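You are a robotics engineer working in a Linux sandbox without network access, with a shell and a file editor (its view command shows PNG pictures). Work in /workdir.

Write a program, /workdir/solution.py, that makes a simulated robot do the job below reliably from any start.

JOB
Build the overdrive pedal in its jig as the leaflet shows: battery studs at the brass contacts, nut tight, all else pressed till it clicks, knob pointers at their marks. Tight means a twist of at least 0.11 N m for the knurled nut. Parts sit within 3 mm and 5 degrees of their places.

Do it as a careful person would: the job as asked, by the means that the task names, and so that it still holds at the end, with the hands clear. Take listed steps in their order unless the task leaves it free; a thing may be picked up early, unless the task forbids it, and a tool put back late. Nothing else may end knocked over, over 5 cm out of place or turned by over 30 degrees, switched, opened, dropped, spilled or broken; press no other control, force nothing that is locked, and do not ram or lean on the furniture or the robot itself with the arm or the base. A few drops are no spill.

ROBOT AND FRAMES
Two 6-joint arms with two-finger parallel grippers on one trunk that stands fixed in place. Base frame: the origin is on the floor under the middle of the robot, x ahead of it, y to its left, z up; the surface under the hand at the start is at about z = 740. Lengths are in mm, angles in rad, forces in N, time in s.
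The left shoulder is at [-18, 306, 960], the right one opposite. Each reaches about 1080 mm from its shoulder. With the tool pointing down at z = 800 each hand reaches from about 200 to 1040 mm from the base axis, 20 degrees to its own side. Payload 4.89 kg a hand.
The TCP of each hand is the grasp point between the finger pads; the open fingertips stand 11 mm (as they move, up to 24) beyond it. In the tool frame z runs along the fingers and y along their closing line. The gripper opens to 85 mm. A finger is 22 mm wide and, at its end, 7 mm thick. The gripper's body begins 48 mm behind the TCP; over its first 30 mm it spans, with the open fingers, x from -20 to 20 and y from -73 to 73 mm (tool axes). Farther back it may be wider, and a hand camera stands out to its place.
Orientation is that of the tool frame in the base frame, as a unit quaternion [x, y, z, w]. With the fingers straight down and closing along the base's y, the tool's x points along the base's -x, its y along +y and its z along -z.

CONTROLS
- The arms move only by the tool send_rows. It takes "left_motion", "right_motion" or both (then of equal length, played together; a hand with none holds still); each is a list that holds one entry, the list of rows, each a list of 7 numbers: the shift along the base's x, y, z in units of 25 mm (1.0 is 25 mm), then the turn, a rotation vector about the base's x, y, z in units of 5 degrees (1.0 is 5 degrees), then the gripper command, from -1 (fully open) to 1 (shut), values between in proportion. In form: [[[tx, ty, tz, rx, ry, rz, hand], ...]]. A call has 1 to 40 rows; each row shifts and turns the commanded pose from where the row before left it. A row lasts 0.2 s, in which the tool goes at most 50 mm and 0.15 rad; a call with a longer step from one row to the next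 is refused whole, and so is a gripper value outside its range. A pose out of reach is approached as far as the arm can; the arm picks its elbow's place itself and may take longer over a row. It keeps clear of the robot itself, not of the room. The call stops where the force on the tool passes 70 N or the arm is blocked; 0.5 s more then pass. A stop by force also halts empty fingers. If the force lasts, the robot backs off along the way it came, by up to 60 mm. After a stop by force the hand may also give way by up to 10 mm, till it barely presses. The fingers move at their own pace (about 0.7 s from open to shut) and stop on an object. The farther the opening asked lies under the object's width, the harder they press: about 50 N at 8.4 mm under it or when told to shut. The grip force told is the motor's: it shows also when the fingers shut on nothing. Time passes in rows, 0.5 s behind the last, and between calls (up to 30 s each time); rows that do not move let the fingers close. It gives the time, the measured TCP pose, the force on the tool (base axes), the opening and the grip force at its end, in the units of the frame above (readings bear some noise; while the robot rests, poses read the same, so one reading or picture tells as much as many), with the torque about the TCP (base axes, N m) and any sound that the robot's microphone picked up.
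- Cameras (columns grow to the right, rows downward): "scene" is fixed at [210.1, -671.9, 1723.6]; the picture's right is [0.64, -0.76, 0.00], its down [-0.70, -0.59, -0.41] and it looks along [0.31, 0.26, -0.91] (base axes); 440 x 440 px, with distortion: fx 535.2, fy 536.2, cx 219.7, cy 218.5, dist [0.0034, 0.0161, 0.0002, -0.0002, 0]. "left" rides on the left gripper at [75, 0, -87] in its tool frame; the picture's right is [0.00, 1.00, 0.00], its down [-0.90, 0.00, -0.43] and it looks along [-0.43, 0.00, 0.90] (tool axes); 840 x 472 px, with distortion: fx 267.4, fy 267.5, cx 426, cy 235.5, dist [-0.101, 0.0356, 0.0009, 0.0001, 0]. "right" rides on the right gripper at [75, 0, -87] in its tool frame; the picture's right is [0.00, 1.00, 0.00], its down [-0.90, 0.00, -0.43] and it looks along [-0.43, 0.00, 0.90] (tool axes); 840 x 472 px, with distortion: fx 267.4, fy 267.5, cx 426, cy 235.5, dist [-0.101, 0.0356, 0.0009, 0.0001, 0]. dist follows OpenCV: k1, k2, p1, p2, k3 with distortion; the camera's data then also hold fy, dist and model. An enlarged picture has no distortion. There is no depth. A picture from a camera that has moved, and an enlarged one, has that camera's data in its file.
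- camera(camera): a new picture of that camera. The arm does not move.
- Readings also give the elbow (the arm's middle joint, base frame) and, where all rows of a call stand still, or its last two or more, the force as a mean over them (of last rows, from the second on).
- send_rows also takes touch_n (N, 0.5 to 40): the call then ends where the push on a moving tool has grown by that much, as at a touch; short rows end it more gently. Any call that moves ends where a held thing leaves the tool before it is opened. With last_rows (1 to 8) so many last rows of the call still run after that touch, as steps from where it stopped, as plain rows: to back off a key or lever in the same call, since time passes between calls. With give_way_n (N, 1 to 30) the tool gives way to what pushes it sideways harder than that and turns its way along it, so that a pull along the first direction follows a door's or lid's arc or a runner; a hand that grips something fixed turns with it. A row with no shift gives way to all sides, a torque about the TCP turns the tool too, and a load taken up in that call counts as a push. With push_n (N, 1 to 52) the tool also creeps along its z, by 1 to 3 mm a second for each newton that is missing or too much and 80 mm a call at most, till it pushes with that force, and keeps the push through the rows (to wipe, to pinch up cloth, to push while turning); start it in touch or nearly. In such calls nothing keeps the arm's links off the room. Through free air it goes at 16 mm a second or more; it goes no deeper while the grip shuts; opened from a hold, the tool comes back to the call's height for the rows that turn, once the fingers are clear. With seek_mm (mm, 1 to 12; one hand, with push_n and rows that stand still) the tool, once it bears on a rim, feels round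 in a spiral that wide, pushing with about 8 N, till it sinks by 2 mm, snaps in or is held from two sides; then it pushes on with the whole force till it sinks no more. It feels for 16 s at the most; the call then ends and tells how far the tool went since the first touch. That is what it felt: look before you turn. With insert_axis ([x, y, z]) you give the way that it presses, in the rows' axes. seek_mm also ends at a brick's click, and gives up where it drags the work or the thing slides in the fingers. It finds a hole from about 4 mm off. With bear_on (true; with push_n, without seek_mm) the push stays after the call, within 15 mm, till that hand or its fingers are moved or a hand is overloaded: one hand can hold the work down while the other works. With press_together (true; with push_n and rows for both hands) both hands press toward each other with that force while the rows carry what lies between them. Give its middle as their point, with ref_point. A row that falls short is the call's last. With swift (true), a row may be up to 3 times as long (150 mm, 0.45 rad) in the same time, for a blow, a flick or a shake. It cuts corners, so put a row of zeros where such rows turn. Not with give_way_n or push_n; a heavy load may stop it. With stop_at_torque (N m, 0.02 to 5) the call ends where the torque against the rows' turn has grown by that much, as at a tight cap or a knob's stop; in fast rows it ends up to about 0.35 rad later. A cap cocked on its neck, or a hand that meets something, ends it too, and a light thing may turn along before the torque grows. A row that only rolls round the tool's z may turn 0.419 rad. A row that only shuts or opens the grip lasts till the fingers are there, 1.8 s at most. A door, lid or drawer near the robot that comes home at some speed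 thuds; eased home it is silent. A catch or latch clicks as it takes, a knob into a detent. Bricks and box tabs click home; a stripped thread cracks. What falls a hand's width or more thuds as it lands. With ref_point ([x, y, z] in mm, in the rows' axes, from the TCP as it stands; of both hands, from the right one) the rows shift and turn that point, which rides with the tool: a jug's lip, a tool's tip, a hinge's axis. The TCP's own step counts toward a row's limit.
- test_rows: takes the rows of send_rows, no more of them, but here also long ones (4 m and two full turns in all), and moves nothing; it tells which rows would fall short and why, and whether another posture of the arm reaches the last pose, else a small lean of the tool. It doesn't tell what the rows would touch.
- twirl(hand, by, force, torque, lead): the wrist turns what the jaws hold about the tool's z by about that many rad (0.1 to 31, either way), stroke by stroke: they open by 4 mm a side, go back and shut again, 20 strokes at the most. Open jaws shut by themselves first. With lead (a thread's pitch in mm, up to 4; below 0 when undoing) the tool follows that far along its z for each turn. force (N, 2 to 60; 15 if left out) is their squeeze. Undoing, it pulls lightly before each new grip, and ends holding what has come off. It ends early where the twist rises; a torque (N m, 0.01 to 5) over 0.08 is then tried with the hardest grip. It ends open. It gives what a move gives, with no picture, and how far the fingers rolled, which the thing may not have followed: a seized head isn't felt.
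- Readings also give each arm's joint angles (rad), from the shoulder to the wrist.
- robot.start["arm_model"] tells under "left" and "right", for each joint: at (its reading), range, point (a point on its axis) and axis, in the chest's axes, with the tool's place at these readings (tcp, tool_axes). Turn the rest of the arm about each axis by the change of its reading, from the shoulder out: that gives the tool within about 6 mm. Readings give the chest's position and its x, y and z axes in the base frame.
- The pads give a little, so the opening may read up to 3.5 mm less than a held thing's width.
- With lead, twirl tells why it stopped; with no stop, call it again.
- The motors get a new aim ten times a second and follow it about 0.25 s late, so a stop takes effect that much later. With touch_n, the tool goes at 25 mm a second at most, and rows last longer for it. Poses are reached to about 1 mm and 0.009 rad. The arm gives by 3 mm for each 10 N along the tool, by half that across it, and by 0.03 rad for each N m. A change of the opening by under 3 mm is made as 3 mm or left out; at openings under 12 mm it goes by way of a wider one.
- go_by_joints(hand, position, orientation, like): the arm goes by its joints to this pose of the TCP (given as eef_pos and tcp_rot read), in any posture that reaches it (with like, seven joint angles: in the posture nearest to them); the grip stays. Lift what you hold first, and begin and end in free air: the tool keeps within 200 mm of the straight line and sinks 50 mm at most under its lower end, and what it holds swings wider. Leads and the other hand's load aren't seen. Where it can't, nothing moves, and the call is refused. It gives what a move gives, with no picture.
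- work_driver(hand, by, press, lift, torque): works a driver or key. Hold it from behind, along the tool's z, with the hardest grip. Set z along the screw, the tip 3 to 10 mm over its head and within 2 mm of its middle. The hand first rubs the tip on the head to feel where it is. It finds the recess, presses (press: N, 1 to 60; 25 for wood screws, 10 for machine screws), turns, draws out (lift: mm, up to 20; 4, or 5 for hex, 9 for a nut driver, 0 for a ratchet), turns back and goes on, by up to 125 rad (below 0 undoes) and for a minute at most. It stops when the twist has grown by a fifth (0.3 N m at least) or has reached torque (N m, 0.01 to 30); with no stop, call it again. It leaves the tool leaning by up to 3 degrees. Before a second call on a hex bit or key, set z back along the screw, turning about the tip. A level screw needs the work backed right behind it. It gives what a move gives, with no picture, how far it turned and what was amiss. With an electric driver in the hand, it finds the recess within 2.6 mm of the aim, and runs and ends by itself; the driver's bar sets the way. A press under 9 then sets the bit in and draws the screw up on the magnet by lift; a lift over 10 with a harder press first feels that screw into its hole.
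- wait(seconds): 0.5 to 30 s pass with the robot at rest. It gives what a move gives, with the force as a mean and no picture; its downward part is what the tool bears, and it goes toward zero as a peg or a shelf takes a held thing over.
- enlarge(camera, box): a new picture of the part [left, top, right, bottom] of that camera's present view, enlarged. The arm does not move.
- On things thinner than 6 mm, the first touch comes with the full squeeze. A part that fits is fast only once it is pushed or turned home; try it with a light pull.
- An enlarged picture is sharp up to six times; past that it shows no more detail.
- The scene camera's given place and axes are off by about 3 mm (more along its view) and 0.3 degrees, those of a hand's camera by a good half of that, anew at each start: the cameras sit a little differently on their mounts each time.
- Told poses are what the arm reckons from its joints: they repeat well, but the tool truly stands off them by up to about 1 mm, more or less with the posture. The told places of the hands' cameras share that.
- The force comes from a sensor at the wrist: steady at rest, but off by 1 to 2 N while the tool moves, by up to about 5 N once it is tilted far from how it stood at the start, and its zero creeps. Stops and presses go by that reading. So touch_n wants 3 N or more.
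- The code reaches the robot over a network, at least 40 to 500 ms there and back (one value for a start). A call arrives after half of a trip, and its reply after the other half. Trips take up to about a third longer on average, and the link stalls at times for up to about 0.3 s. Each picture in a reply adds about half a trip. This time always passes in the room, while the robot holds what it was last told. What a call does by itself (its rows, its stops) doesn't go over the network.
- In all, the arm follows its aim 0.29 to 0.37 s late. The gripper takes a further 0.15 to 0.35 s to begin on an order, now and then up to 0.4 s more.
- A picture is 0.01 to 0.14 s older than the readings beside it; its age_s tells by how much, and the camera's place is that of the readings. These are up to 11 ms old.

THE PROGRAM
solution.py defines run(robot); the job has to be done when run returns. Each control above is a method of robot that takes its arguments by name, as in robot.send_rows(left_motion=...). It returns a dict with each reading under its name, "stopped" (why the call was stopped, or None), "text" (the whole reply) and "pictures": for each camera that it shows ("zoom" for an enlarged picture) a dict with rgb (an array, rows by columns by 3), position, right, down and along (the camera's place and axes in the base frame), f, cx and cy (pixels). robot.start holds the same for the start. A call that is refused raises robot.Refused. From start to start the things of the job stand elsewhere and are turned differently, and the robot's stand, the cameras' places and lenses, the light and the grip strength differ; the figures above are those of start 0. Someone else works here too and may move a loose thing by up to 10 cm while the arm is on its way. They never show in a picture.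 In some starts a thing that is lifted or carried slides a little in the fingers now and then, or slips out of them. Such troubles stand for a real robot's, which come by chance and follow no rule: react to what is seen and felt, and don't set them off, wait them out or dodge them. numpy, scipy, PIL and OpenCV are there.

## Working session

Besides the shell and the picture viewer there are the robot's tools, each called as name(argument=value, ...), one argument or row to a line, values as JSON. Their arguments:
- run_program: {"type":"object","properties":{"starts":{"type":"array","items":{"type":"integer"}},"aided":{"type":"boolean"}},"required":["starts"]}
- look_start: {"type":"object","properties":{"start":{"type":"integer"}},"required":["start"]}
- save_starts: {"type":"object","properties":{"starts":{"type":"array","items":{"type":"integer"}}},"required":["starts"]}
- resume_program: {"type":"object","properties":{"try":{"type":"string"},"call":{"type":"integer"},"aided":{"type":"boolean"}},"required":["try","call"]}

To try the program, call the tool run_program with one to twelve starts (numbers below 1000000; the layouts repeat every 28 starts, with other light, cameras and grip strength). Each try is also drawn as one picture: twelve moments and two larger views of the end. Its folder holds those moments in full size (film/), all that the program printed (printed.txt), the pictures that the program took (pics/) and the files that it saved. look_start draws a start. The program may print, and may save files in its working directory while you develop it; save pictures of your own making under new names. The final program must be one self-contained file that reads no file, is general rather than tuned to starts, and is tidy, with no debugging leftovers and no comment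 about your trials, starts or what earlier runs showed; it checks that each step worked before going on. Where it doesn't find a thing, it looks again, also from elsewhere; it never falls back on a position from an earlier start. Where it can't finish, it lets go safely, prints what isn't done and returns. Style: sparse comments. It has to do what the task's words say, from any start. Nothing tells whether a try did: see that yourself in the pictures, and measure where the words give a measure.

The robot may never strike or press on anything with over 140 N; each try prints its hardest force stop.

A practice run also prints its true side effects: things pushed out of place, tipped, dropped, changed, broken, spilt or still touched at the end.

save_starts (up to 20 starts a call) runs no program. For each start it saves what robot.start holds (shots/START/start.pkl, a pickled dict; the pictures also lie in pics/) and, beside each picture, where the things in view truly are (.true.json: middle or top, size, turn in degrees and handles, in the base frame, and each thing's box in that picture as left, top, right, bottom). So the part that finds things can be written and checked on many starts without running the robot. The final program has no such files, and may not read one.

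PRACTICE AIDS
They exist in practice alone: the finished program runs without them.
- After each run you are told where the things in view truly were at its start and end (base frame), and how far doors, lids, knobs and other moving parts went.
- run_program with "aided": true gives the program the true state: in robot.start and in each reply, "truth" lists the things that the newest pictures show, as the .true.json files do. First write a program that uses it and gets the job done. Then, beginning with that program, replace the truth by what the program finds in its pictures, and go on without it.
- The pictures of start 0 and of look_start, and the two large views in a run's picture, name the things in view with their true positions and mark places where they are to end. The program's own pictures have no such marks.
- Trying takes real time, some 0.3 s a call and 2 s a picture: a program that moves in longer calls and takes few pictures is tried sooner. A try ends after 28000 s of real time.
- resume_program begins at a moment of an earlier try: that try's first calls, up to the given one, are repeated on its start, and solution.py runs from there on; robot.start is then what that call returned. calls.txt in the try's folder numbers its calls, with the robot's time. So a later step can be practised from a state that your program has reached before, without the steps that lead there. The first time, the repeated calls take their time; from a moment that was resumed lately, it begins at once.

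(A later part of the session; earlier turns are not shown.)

```bash
cd /workdir && ls && wc -l src/*.py dev/*.py && cat src/a_geom.py src/b_shape.py
```

```text
__pycache__
build.py
dev
lib0.py
mont.py
pics
py
runs
shots
solution.py
src
start0
tmp
   92 src/a_geom.py
  160 src/b_shape.py
  101 src/b_sparts.py
  178 src/c_fit.py
   71 src/c_match.py
   69 src/c_parts.py
  138 src/c_plan.py
  204 src/d_arm.py
   90 src/e_bench.py
  183 src/f_find.py
  153 src/g_grasp.py
    1 dev/_lay.py
    9 dev/_res.py
   19 dev/calib.py
   26 dev/collect.py
   38 dev/collect2.py
   25 dev/data.py
   24 dev/e1.py
   23 dev/e2.py
   40 dev/e3.py
   20 dev/mkres.py
   20 dev/mock.py
   76 dev/phys.py
   49 dev/tools.py
    8 dev/truth.py
 1817 total
"""Builds the overdrive pedal: finds each part with the hand cameras, sets it upright if need be, and fits it."""
import itertools

import cv2
import numpy as np
from scipy import ndimage
from scipy.spatial.transform import Rotation

X, Y, Z = np.eye(3)
DEG = np.pi / 180


class Trouble(Exception):
    """A step did not work out."""


# ---------------------------------------------------------------- poses (4 x 4 matrices)

def unit(v):
    return np.asarray(v, float) / (np.linalg.norm(v) + 1e-12)


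def pose(position=(0, 0, 0), rotation=None):
    T = np.eye(4)
    T[:3, 3] = position
    if rotation is not None:
        T[:3, :3] = rotation
    return T


def rot(vector):
    return cv2.Rodrigues(np.asarray(vector, float))[0]


def rotvec(R):
    return Rotation.from_matrix(R[:3, :3]).as_rotvec()


def turn(vector, about=(0, 0, 0)):
    R = rot(vector)
    return pose(about - R @ about, R)


def flat(x, y, z, yaw=0.0):
    return pose((x, y, z), rot(Z * yaw))


def inv(T):
    return pose(-T[:3, :3].T @ T[:3, 3], T[:3, :3].T)


def apply(T, points):
    return np.asarray(points, float) @ T[:3, :3].T + T[:3, 3]


def shifted(T, by):
    return pose(T[:3, 3] + by, T[:3, :3])


def angle(a, b):
    return float(np.arccos(np.clip(unit(a) @ unit(b), -1, 1)))


def angle_about(axis, a, b):
    return float(np.arctan2(axis @ np.cross(a, b), a @ b - (a @ axis) * (b @ axis)))


def swing(a, b):
    """The smallest rotation that takes direction a to direction b."""
    axis = np.cross(a, b)
    if np.linalg.norm(axis) < 1e-9:
        axis = np.cross(a, X if abs(unit(a)[0]) < 0.9 else Y)
    return rot(unit(axis) * angle(a, b))


def wrap(a):
    return (a + np.pi) % (2 * np.pi) - np.pi


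def heading(v):
    return float(np.arctan2(v[1], v[0]))


def level(a):
    return np.array([np.cos(a), np.sin(a), 0.0])


def hand_axes(yaw, lean=0.0):
    """Fingers down, the camera looking toward yaw; a positive lean lowers the camera's side."""
    return rot(Z * yaw) @ rot(-Y * lean) @ np.diag([-1.0, 1.0, -1.0])


# ---------------------------------------------------------------- shapes

class Shape:
    """Boxes and upright cylinders that hide what is behind them, and the edges that pictures show."""

    def __init__(self, step=2.0):
        self.step, self.face = step, np.zeros(3)
        self.boxes, self.rounds, self.flanks = np.zeros((0, 2, 3)), np.zeros((0, 5)), []
        self.points, self.tangents, self.faces = np.zeros((3, 0, 3))

    def _add(self, points, tangents, faces=None):
        self.points = np.vstack([self.points, points])
        self.tangents = np.vstack([self.tangents, np.broadcast_to(tangents, points.shape)])
        self.faces = np.vstack([self.faces, np.broadcast_to(self.face if faces is None else faces, points.shape)])
        return self

    def on(self, face):
        """What is added next is drawn on a face that looks this way, and is not seen at a grazing angle."""
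        self.face = np.array(face, float)
        return self

    def _along(self, length, least):
        count = max(least, int(length / self.step + 0.513))
        return (np.arange(count)[:, None] + 0.5) / count

    def line(self, a, b):
        a, b = np.array(a, float), np.array(b, float)
        return self._add(a + (b - a) * self._along(np.linalg.norm(b - a), 1), unit(b - a))

    def outline(self, corners, z):
        for a, b in zip(corners, corners[1:] + corners[:1]):
            self.line((*a, z), (*b, z))
        return self

    def rectangle(self, xs, ys, z):
        return self.outline([(xs[0], ys[0]), (xs[1], ys[0]), (xs[1], ys[1]), (xs[0], ys[1])], z)

    def circle(self, x, y, r, z):
        a = 2 * np.pi * self._along(2 * np.pi * r, 8)
        return self._add(np.hstack([x + r * np.cos(a), y + r * np.sin(a), z + 0 * a]),
                         np.hstack([-np.sin(a), np.cos(a), 0 * a]))

    def block(self, xs, ys, zs):
        self.boxes = np.vstack([self.boxes, np.sort(np.transpose([xs, ys, zs]), axis=0)[None]])
        return self

    def box(self, xs, ys, zs, foot=True):
        for x, y in itertools.product(xs, ys):
            self.line((x, y, zs[0]), (x, y, zs[1]))
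        if foot:
            self.rectangle(xs, ys, zs[0])
        return self.rectangle(xs, ys, zs[1]).block(xs, ys, zs)

    def cylinder(self, x, y, r, zs, bevel=0.0, foot=True):
        self.rounds = np.vstack([self.rounds, (x, y, r, zs[0], zs[1] - bevel)])
        self.flanks.append((x, y, r, zs[0] + (zs[1] - bevel - zs[0]) * self._along(zs[1] - bevel - zs[0], 1)))
        if foot:
            self.circle(x, y, r, zs[0])
        if bevel:
            self.rounds = np.vstack([self.rounds, (x, y, r - bevel, zs[1] - bevel, zs[1])])
            self.circle(x, y, r - bevel, zs[1])
        return self.circle(x, y, r, zs[1] - bevel)

    def include(self, other, at):
        """Adds another shape, shifted but not turned."""
        x, y, z = at
        self.boxes = np.vstack([self.boxes, other.boxes + at])
        self.rounds = np.vstack([self.rounds, other.rounds + (x, y, 0, z, z)])
        self.flanks += [(a + x, b + y, r, heights + z) for a, b, r, heights in other.flanks]
        return self._add(other.points + at, other.tangents, other.faces)

    def edges(self, eye):
        """Edge points and their tangents, with the outlines of the cylinders as seen from eye."""
        shown = self.faces @ unit(eye - self.points[0]) >= 0.25 * self.faces.any(axis=1)
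        points = [self.points[shown]]
        for x, y, r, heights in self.flanks:
            dx, dy = eye[0] - x, eye[1] - y
            if np.hypot(dx, dy) > 1.5 * r:
                for side in (-1, 1):
                    a = np.arctan2(dy, dx) + side * np.arccos(r / np.hypot(dx, dy))
                    points.append((x + r * np.cos(a), y + r * np.sin(a), 0) + heights * Z)
        points = np.vstack(points)
        return points, np.vstack([self.tangents[shown], np.tile(Z, (len(points) - shown.sum(), 1))])

    def hides(self, points, eye, grow=-0.06):
        ray = eye - points
        ray[np.abs(ray) < 1e-6] = 1e-6
        hidden = np.zeros(len(points), bool)
        if len(self.boxes):
            a = (self.boxes[:, None, 0] - grow - points) / ray
            b = (self.boxes[:, None, 1] + grow - points) / ray
            hidden |= (np.maximum(np.minimum(a, b).max(2), 0) < np.minimum(np.maximum(a, b).min(2), 1)).any(0)
        if len(self.rounds):
            x, y, r, low, high = self.rounds.T[:, :, None]
            dx, dy, square = points[:, 0] - x, points[:, 1] - y, ray[:, 0] ** 2 + ray[:, 1] ** 2
            middle = -(dx * ray[:, 0] + dy * ray[:, 1]) / square
            half = np.sqrt(np.maximum(middle ** 2 - (dx * dx + dy * dy - (r + grow) ** 2) / square, 0))
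            a, b = (low - grow - points[:, 2]) / ray[:, 2], (high + grow - points[:, 2]) / ray[:, 2]
            enter = np.maximum(np.maximum(middle - half, np.minimum(a, b)), 0)
            hidden |= (enter < np.minimum(np.minimum(middle + half, np.maximum(a, b)), 1)).any(0)
        return hidden

    @property
    def bounds(self):
        return self.points.min(0), self.points.max(0)

    @property
    def centre(self):
        return sum(self.bounds) / 2

    def distance(self, points):
        """How far each point is from the solids (from their common box, if far); negative inside."""
        low, high = self.bounds
        result = np.linalg.norm(np.maximum(np.maximum(low - points, points - high), 0), axis=1)
        near = result < 15
        points, gaps = points[near], []
        if len(self.boxes):
            out = np.maximum(self.boxes[:, None, 0] - points, points - self.boxes[:, None, 1])
            gaps.append(np.linalg.norm(np.maximum(out, 0), axis=2) + np.minimum(out.max(2), 0))
        if len(self.rounds):
            x, y, r, low, high = self.rounds.T[:, :, None]
            a = np.hypot(points[:, 0] - x, points[:, 1] - y) - r
            b = np.maximum(low - points[:, 2], points[:, 2] - high)
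            gaps.append(np.hypot(np.maximum(a, 0), np.maximum(b, 0)) + np.minimum(np.maximum(a, b), 0))
        result[near] = np.vstack(gaps).min(0)
        return result


def fingertip(width):
    """How far the fingertips stand beyond the TCP."""
    return float(np.interp(width, [0, 17, 25, 42, 64, 85], [23.5, 23.8, 23.5, 21.6, 17.5, 11.0]))


def gripper_shape(width):
    shape, tip, half = Shape(), fingertip(width), width / 2
    for s in (-1, 1):
        shape.block((-11, 11), (s * half, s * (half + 7.5)), (tip - 38, tip))
        shape.block((-8, 8), (s * half, s * (half + 14)), (tip - 38, tip - 14))
        shape.block((-19, 19), (s * half, s * (half + 32)), (-60, tip - 38))
    return shape.block((-38, 38), (-45, 45), (-150, -50))


def finger_points(width):
    points = [(x, s * (width / 2 + part * (7.5 + 0.42 * up)), fingertip(width) - up)
              for s in (-1, 1) for up in (0, 3, 6, 10, 15, 21, 28, 37) for x in (-11, -5.5, 0, 5.5, 11)
              for part in ((0, 0.5, 1) if up == 0 or abs(x) == 11 else (0, 1))]
    return np.array(points)


def hand_balls(width):
    """Balls (x, y, z, radius) that fill the hand behind its fingers, with its camera and plug."""
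    side = max(width / 2 + 24, 50)
    links = [(x, s * y, z, 10) for s in (-1, 1) for x in (-9, 9)
             for y, z in ((width / 2 + 15, fingertip(width) - 46), (width / 2 + 22, -40), (side, -56), (side, -72))]
    body = [(0, 0, z, 42) for z in (-92, -112, -132, -152)]
    camera = [(x, y, z, 15) for y in (-8, 8) for x, z in ((80, -92), (66, -98), (84, -106), (50, -112))]
    plug = [(x, y, -135, 18) for x in (-45, -58) for y in (-10, 10)]
    return np.array(links + body + camera + plug)
```

```bash
cd /workdir && cat src/b_sparts.py src/c_parts.py src/c_fit.py
```

```text
# ---------------------------------------------------------------- the kit
# Jig frame: origin on the mat under the base plate's middle, y toward the knobs, x toward the brass contacts.

TABLE = 740.0
MAT_X, MAT_Y, MAT_THICK = (-330, 330), (-145, 105), 11.0
LEAFLET = (210, 96.5, 265)
SHAFTS = {'red': (-15, 46), 'blue': (15, 46), 'yellow': (0, 20)}
SWITCH = (0, -17.5)
BARS = [((-150.3, -110), (y, y + 6.1), (0, 6.3)) for y in (-17.7, 32.4)]
LETTERING = Shape().rectangle((-70, 70), (-140, -125), 0)


def plate_shape():
    s = Shape(3.0).rectangle((-28, 28), (-63, 63), 4.5).block((-28, 28), (-63, 63), (0, 4.5))
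    for x, y in itertools.product((-18, 18), (-22, 28)):
        s.cylinder(x, y, 3.5, (4.5, 12)).cylinder(x, y, 1.75, (12, 17.8), foot=False)
    for y in (-50.3, -37.4):
        s.box((23.5, 24.9), (y - 3.9, y + 3.9), (4.5, 15.4))
    s.rectangle((-14.9, 14.9), (-53.7, -33.9), 5.1).box((-14.9, 14.9), (-30, -27.2), (4.5, 8.8))
    return s.box((-24.8, -23.6), (-53.7, -33.9), (4.5, 10)).block((-20, 20), (-60.2, -57.6), (4.5, 8.4))


def jig_shape():
    s = Shape(3.0)
    for a, b in itertools.product((-1, 1), (-1, 1)):
        corner = [(35, 70), (14, 70), (14, 63.8), (28.8, 63.8), (28.8, 47), (35, 47)]
        s.outline([(a * x, b * y) for x, y in corner], 4.4)
        s.line((a * 35, b * 70, 0), (a * 14, b * 70, 0)).line((a * 35, b * 70, 0), (a * 35, b * 47, 0))
        s.block((a * 14, a * 35), (b * 63.8, b * 70), (0, 4.4)).block((a * 28.8, a * 35), (b * 47, b * 70), (0, 4.4))
    return s


def mat_outline():
    return Shape(8.0).rectangle((-326.8, 326.8), (-143, 101.8), 0)


def mat_shape():
    s = mat_outline().block(MAT_X, MAT_Y, (-MAT_THICK, 0)).include(jig_shape(), (0, 0, 0))
    return s.box(*BARS[0]).box(*BARS[1])


def leaflet_shape():
    s = Shape(10.0)
    corners = [(-210, -LEAFLET[1], 0), (210, -LEAFLET[1], 0), (210, 0, LEAFLET[2]), (-210, 0, LEAFLET[2])]
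    for a, b in zip(corners, corners[1:] + corners[:1]):
        s.line(a, b)
    return s


def board_shape():
    s = Shape(2.5).rectangle((-23, 23), (-26.1, 54.8), 2.1).block((-23, 23), (-26.1, 54.8), (0, 2.1))
    for a in (-1, 1):
        s.circle(a * 18, -22, 2.35, 2.1).circle(a * 18, 28, 2.35, 2.1).cylinder(a * 19, 15, 2.45, (2.1, 8.3))
    for x, y in SHAFTS.values():
        s.cylinder(x, y, 7.8, (2.1, 17.9), 0.9, foot=False).cylinder(x, y, 3.1, (17.9, 34), 1.1, foot=False)
    s.box((-9, 9), (-26.5, -8.5), (2.1, 18)).box((-10.5, 10.5), (-4.7, 7.3), (2.1, 7.2))
    return s.cylinder(*SWITCH, 5.85, (18, 30.4), 0.9).cylinder(*SWITCH, 4.25, (30.4, 43.1), 1.1, foot=False)


def chip_shape():
    s = Shape(1.2).box((-10, 10), (-4.45, 4.45), (0, 9))
    for x, y in itertools.product(np.arange(-3, 4) * 2.54, (-4.6, 4.6)):
        s.on(unit(Y * y)).line((x - 0.68, y, 0.9), (x - 0.68, y, 5.2)).line((x + 0.68, y, 0.9), (x + 0.68, y, 5.2))
        s.line((x - 0.68, y, 5.2), (x + 0.68, y, 5.2)).line((x - 0.68, y, 0.9), (x + 0.68, y, 0.9))
    return s


def battery_shape():
    s = Shape(2.0).box((-21.9, 21.9), (-12.85, 12.85), (0.3, 16.4)).line((9.7, -12, 17), (9.7, 12, 17))
    for a in (-1, 1):
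        s.line((9.7, a * 13, 1), (9.7, a * 13, 16)).line((a * 1.15 - 0.1, -5, 17), (a * 4.9 - 0.1, 5.2, 17))
    return s


def cover_shape():
    s = Shape(3.0).box((-28, 28), (-63, 63), (0, 28)).circle(*SWITCH, 6.5, 28)
    for x, y in SHAFTS.values():
        s.circle(x, y, 3.7, 28).circle(x, y, 6, 28).circle(x, y, 10.3, 28)
        s.rectangle((x - 0.85, x + 0.85), (y + 10.3, y + 14.5), 28)
    return s


def nut_shape():
    return Shape(1.2).cylinder(0, 0, 12.5, (0, 9)).circle(0, 0, 6.25, 9).circle(0, 0, 7.3, 0)


def cap_shape():
    return Shape(1.2).cylinder(0, 0, 10.55, (0, 12), 1.2).circle(0, 0, 5.6, 0)


def knob_body():
    return Shape(1.2).cylinder(0, 0, 8.15, (0, 15.9), 0.8).circle(0, 0, 8.15, 11.9).circle(0, 0, 4.3, 0)


def knob_shape():
    s = knob_body()
    s.step = 0.6
    s.rectangle((-1.05, 1.05), (0.4, 8.6), 16.6)
    return s.line((-1.05, 8.6, 3), (-1.05, 8.6, 16.6)).line((1.05, 8.6, 3), (1.05, 8.6, 16.6))


# ---------------------------------------------------------------- the loose parts

class Part:
    """A loose part: its looks, where it may be pinched, its seat in the jig, and where it is now.

    colour is its colour beside a mat of grey 70; ups are the directions of it that may point up; twins are turns
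    that leave it looking nearly the same. A pinch is (heading of the closing line, width, middle, half length,
    heights) of two opposite faces; a round part's may have any heading.
    """

    def __init__(self, name, shape, seat, colour, ups, twins, pinches, tip, lead_in, body=None):
        self.name, self.shape, self.seat, self.colour = name, shape, pose(seat), np.array(colour, float)
        self.pinches, self.tip, self.lead_in, self.body = pinches, tip, lead_in, body or shape
        self.round = not len(shape.boxes)
        self.radius = np.linalg.norm(shape.points - shape.centre, axis=1).max()
        self.cell = float(np.clip(self.radius / 13, 1, 3))
        self.attitudes = attitudes(ups, min(15 * DEG, 3 * self.cell / self.radius))
        self.twins = [np.eye(4)] + [turn(v * DEG, self.body.centre) for v in twins]
        self.pose, self.doubt, self.misses, self.fitted = None, 0.0, [], False

    @property
    def centre(self):
        return apply(self.pose, self.shape.centre)

    def rest(self, T):
        """Which of its directions points up once it lies flat, from a pose near that."""
        up = T[2, :3]
        rests = [Z, -Z] + ([unit(up * (1, 1, 0))] if self.round else [X, -X, Y, -Y])
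        return max(rests, key=lambda rest: rest @ up)

    def seats(self, grasp):
        """Its poses on the plate that all count as seated."""
        if self.name in ('nut', 'cap'):
            return [self.seat @ turn(Z * (a - heading(grasp.tool[:3, 1]))) for a in np.arange(4) * np.pi / 2]
        return [self.seat @ turn(Z * a) for a in ((0, np.pi) if self.name == 'chip' else (0,))]

    def likeness(self, colours):
        """From 0 to 1: how like its own the given logarithmic colours are."""
        own = np.log((self.colour + 12) / 82)
        tint = own - own.mean()
        apart = colours - own
        brighter = apart.mean(-1, keepdims=True)
        spread = 0.25 * np.linalg.norm(tint) + 0.16
        return np.exp(-0.5 * (((apart - brighter) ** 2).sum(-1) / spread ** 2 + (brighter[..., 0] / 0.45) ** 2))


def kit():
    """The parts in the order of the leaflet."""
    meridian = [rot(X * a * DEG) @ Z for a in range(0, 181, 15)]
    rolls = [Z * a for a in range(15, 360, 15)]
    flips = [level(a * DEG) * 180 for a in np.arange(0, 180, 7.5)]
    return [
        Part('board', board_shape(), (0, 0, 12), (25, 75, 40), around(Z, 12), [],
             [(0, 18, SWITCH, 9, (2.1, 18)), (90, 18, SWITCH, 9, (7.2, 18))], tip=9, lead_in=6.5),
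        Part('chip', chip_shape(), (0, 1.3, 16.5), (42, 39, 37), around(Z, 20) + around(Y, 25) + [-Z, X],
             [X * 90, X * 180, X * 270], [(0, 20, (0, 0), 4.4, (0, 9)), (90, 9, (0, 0), 10, (0, 9))], tip=3.5, lead_in=3),
        Part('battery', battery_shape(), (-1, -43.8, 4.5), (100, 45, 145), around(Z, 17) + [Y, -Y], [Z * 180, Y * 180, X * 180],
             [(0, 46, (1, 0), 12, (0, 16.4)), (90, 25.7, (0, 0), 21, (0, 16.4))], tip=11.5, lead_in=11),
        Part('cover', cover_shape(), (0, 0, 4.5), (25, 110, 110), around(Z, 13), [Z * 180],
             [(0, 56, (0, 0), 45, (0, 28))], tip=15, lead_in=51),
        Part('nut', nut_shape(), (*SWITCH, 33.4), (110, 75, 20), meridian[:7], [X * 180],
             [(0, 25, (0, 0), 0, (0, 9))], tip=2.5, lead_in=22),
        Part('cap', cap_shape(), (*SWITCH, 46.5), (135, 135, 135), meridian, [X * 180],
             [(0, 21, (0, 0), 0, (0, 11))], tip=2.5, lead_in=9),
        *(Part(f'{name} knob', knob_shape(), (*SHAFTS[name], 34), colour, meridian, rolls + flips,
               [(0, 16.3, (0, 0), 0, (0, 15))], tip=5, lead_in=13, body=knob_body())
          for name, colour in (('red', (165, 25, 30)), ('blue', (35, 75, 155)), ('yellow', (195, 160, 25))))]


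# ---------------------------------------------------------------- fitting shapes to pictures

def camera_pose(picture):
    axes = np.transpose([picture['right'], picture['down'], picture['along']])
    return pose(picture['position'], Rotation.from_matrix(axes).as_matrix())


def sample(image, uv):
    """Bilinear values of an image at pixel positions (..., 2)."""
    grid = np.asarray(uv, np.float32)
    values = cv2.remap(image, grid if grid.ndim == 3 else grid[None], None, cv2.INTER_LINEAR)
    return values if grid.ndim == 3 else values[0]


class View:
    """An undistorted picture with the poses of its camera and hand."""

    def __init__(self, picture, camera, tool, width):
        self.rgb, self.f = picture['rgb'], picture['f']
        self.middle = np.array([picture['cx'], picture['cy']]) - 0.5
        self.camera, self.tool, self.gripper = camera, tool, gripper_shape(width)
        self.levels = {}

    @property
    def eye(self):
        return self.camera[:3, 3]

    def project(self, points):
        local = (points - self.eye) @ self.camera[:3, :3]
        depth = np.maximum(local[..., 2], 1.0)
        return local[..., :2] / depth[..., None] * self.f + self.middle, depth

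    def rays(self, uv):
        return np.concatenate([(uv - self.middle) / self.f, np.ones_like(uv[..., :1])], -1) @ self.camera[:3, :3].T

    def shows(self, points, others=()):
        uv, _ = self.project(points)
        seen = np.all((uv > 3) & (uv < np.array(self.rgb.shape[1::-1]) - 4), axis=1)
        points = points + 0.012 * (self.eye - points)
        for shape, T in [(self.gripper, self.tool), *others]:
            back = inv(T)
            seen &= ~shape.hides(apply(back, points), apply(back, self.eye), 0.5)
        return seen

    def colours(self, points):
        return sample(self.rgb, self.project(points)[0]).astype(float)

    def gradients(self, level):
        """Colour structure tensor at half the size for each level, in units of the picture's grain."""
        if level not in self.levels:
            image = np.log(self.rgb.astype(np.float32) + 30)
            for _ in range(level):
                image = cv2.pyrDown(image)
            image = cv2.GaussianBlur(image, (0, 0), 1.0 if level == 0 else 0.6)
            gx, gy = cv2.Sobel(image, -1, 1, 0) / 8, cv2.Sobel(image, -1, 0, 1) / 8
            tensor = cv2.merge([cv2.transform(g, np.ones((1, 3))) for g in (gx * gx, gx * gy, gy * gy)])
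            grain = np.sqrt(np.median(tensor[::3, ::3, 0] + tensor[::3, ::3, 2]))
            self.levels[level] = tensor / (2 * grain + 0.008) ** 2
        return self.levels[level]

    def edge_strength(self, uv, normals, level):
        """From 0 to 1: how clearly an edge with the given normal runs through each pixel position."""
        J = sample(self.gradients(level), uv / 2 ** level)
        nx, ny = normals[:, None, 0], normals[:, None, 1]
        across = np.maximum(J[..., 0] * nx * nx + 2 * J[..., 1] * nx * ny + J[..., 2] * ny * ny, 0)
        along = np.maximum(J[..., 0] + J[..., 2] - across, 0)
        strength = np.maximum(np.sqrt(across) - 1.5 * np.sqrt(along), 0)
        return strength / (strength + 1.5)


def whole_view(picture, tool, width):
    f, cx, cy = picture['f'], picture['cx'] - 0.5, picture['cy'] - 0.5
    lens, plain = (np.array([[f, 0, cx], [0, fy, cy], [0, 0, 1]]) for fy in (picture.get('fy', f), f))
    rgb = cv2.undistort(picture['rgb'], lens, np.array(picture.get('dist', np.zeros(4))), None, plain)
    return View(dict(picture, rgb=rgb), camera_pose(picture), tool, width)


class Trace:
    """The edges of a shape that one view can see."""

    def __init__(self, view, shape, T, others=(), thin=1):
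        eye = apply(inv(T), view.eye)
        points, tangents = (a[::thin] for a in shape.edges(eye))
        steep = np.abs(tangents @ unit(eye - points.mean(0))) > 0.94
        seen = ~steep & ~shape.hides(points, eye) & view.shows(apply(T, points), others)
        self.view, self.points, self.tangents = view, points[seen], tangents[seen]

    def lay(self, T):
        self.world = apply(T, self.points)
        self.uv, depth = self.view.project(self.world)
        self.scale = self.view.f / depth
        along = self.view.project(self.world + self.tangents @ T[:3, :3].T * 0.1)[0] - self.uv
        self.normals = along[:, ::-1] * (1, -1) / (np.linalg.norm(along, axis=1, keepdims=True) + 1e-9)

    def search(self, T, reach):
        """For each point the offset (mm) to the best edge within reach, and that edge's strength."""
        self.lay(T)
        steps = np.linspace(-reach, reach, 17)
        level = int(np.clip(np.round(np.log2(reach / 8 * self.scale.mean())), 0, 3))
        strength = self.view.edge_strength(
            self.uv[:, None] + self.normals[:, None] * (steps * self.scale[:, None])[..., None], self.normals, level)
        left, mid, right = strength[:, :-2], strength[:, 1:-1], strength[:, 2:]
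        peaks = mid * ((mid >= left) & (mid > right))
        best = np.arange(len(mid)), np.argmax(peaks * np.exp(-1.5 * (steps[1:-1] / reach) ** 2), axis=1)
        between = 0.5 * (left[best] - right[best]) / np.minimum(left[best] - 2 * mid[best] + right[best], -1e-6)
        return steps[best[1] + 1] + np.clip(between, -0.5, 0.5) * reach / 8, peaks[best]

    def pull(self):
        """How far each point moves along its normal, in mm, for a shift of the point in space."""
        local = (self.uv - self.view.middle) / self.view.f
        return np.column_stack([self.normals, -(self.normals * local).sum(1)]) @ self.view.camera[:3, :3].T


def trust(offset, strength, reach):
    return strength ** 2 / (1 + (offset / (0.35 * reach)) ** 2) ** 2


def fit(shape, T, views, reaches, others=(), prior=None, thin=1):
    """Moves a shape onto its edges in the views. prior: a pose, and spreads of shift and turn in the given axes."""
    centre = shape.points.mean(0)
    anchor, spread, axes = prior or (T, (20, 20, 20, 0.4, 0.4, 0.4), np.eye(3))
    frame = np.kron(np.eye(2), axes)
    stiffness = frame @ np.diag(1 / np.square(spread)) @ frame.T
    for reach in reaches:
        traces = [t for t in (Trace(v, shape, T, others, thin) for v in views) if len(t.points) > 3]
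        for _ in range(3):
            pivot = apply(T, centre)
            H = stiffness.copy()
            g = stiffness @ np.r_[apply(anchor, centre) - pivot, rotvec(anchor @ inv(T))]
            for trace in traces:
                offset, strength = trace.search(T, reach)
                pull = trace.pull()
                J = np.hstack([pull, np.cross(trace.world - pivot, pull)])
                weighted = J.T * trust(offset, strength, reach * 1.5) * thin / (0.5 * reach) ** 2
                H += weighted @ J
                g += weighted @ offset
            step = np.linalg.solve(H, g) * 1.2
            T = shifted(turn(step[3:], pivot) @ T, step[:3])
    return T


def support(shape, T, views, others=(), within=0.3):
    """The mean strength of the edges that lie where the shape has them, and how many points were tried."""
    found = [np.zeros(0)]
    for trace in (Trace(v, shape, T, others) for v in views):
        if len(trace.points):
            offset, strength = trace.search(T, 3 * within)
            found.append(strength * np.exp(-0.5 * (offset / within) ** 2))
    found = np.concatenate(found)
    return float(found.sum() / max(len(found), 10)), len(found)


def adjust_mount(shape, T, views, mount):
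    """Fits the camera's seat on the hand together with the pose of a shape on the mat, seen from several sides."""
    change = np.zeros(6)
    stiffness = np.diag(1 / np.square([20, 20, 0.5, 0.003, 0.003, 0.3, 1.7, 1.7, 4, 0.003, 0.003, 0.003]))
    for reach in (5, 5, 5, 4, 4, 3, 3, 2, 2, 2, 1.2, 1.2, 1.2, 0.8, 0.8):
        astray = np.r_[0, 0, T[2, 3] - TABLE - MAT_THICK, -rotvec(swing(T[:3, 2], Z)), change]
        H, g = stiffness.copy(), -stiffness @ astray
        for view in views:
            trace = Trace(view, shape, T)
            if len(trace.points) > 3:
                offset, strength = trace.search(T, reach)
                pull, R = trace.pull(), view.camera[:3, :3]
                J = np.hstack([pull, np.cross(trace.world - T[:3, 3], pull),
                               -pull @ R, -np.cross(trace.world - view.eye, pull) @ R])
                weighted = J.T * trust(offset, strength, reach * 1.5) / max(reach, 1.5) ** 2
                H += weighted @ J
                g += weighted @ offset
        step = np.linalg.solve(H, g)
        T = shifted(turn(step[3:6], T[:3, 3]) @ T, step[:3])
        change += step[6:]
        seat = mount @ pose(change[:3], rot(change[3:]))
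        for view in views:
            view.camera = view.tool @ seat
    return T, seat
```

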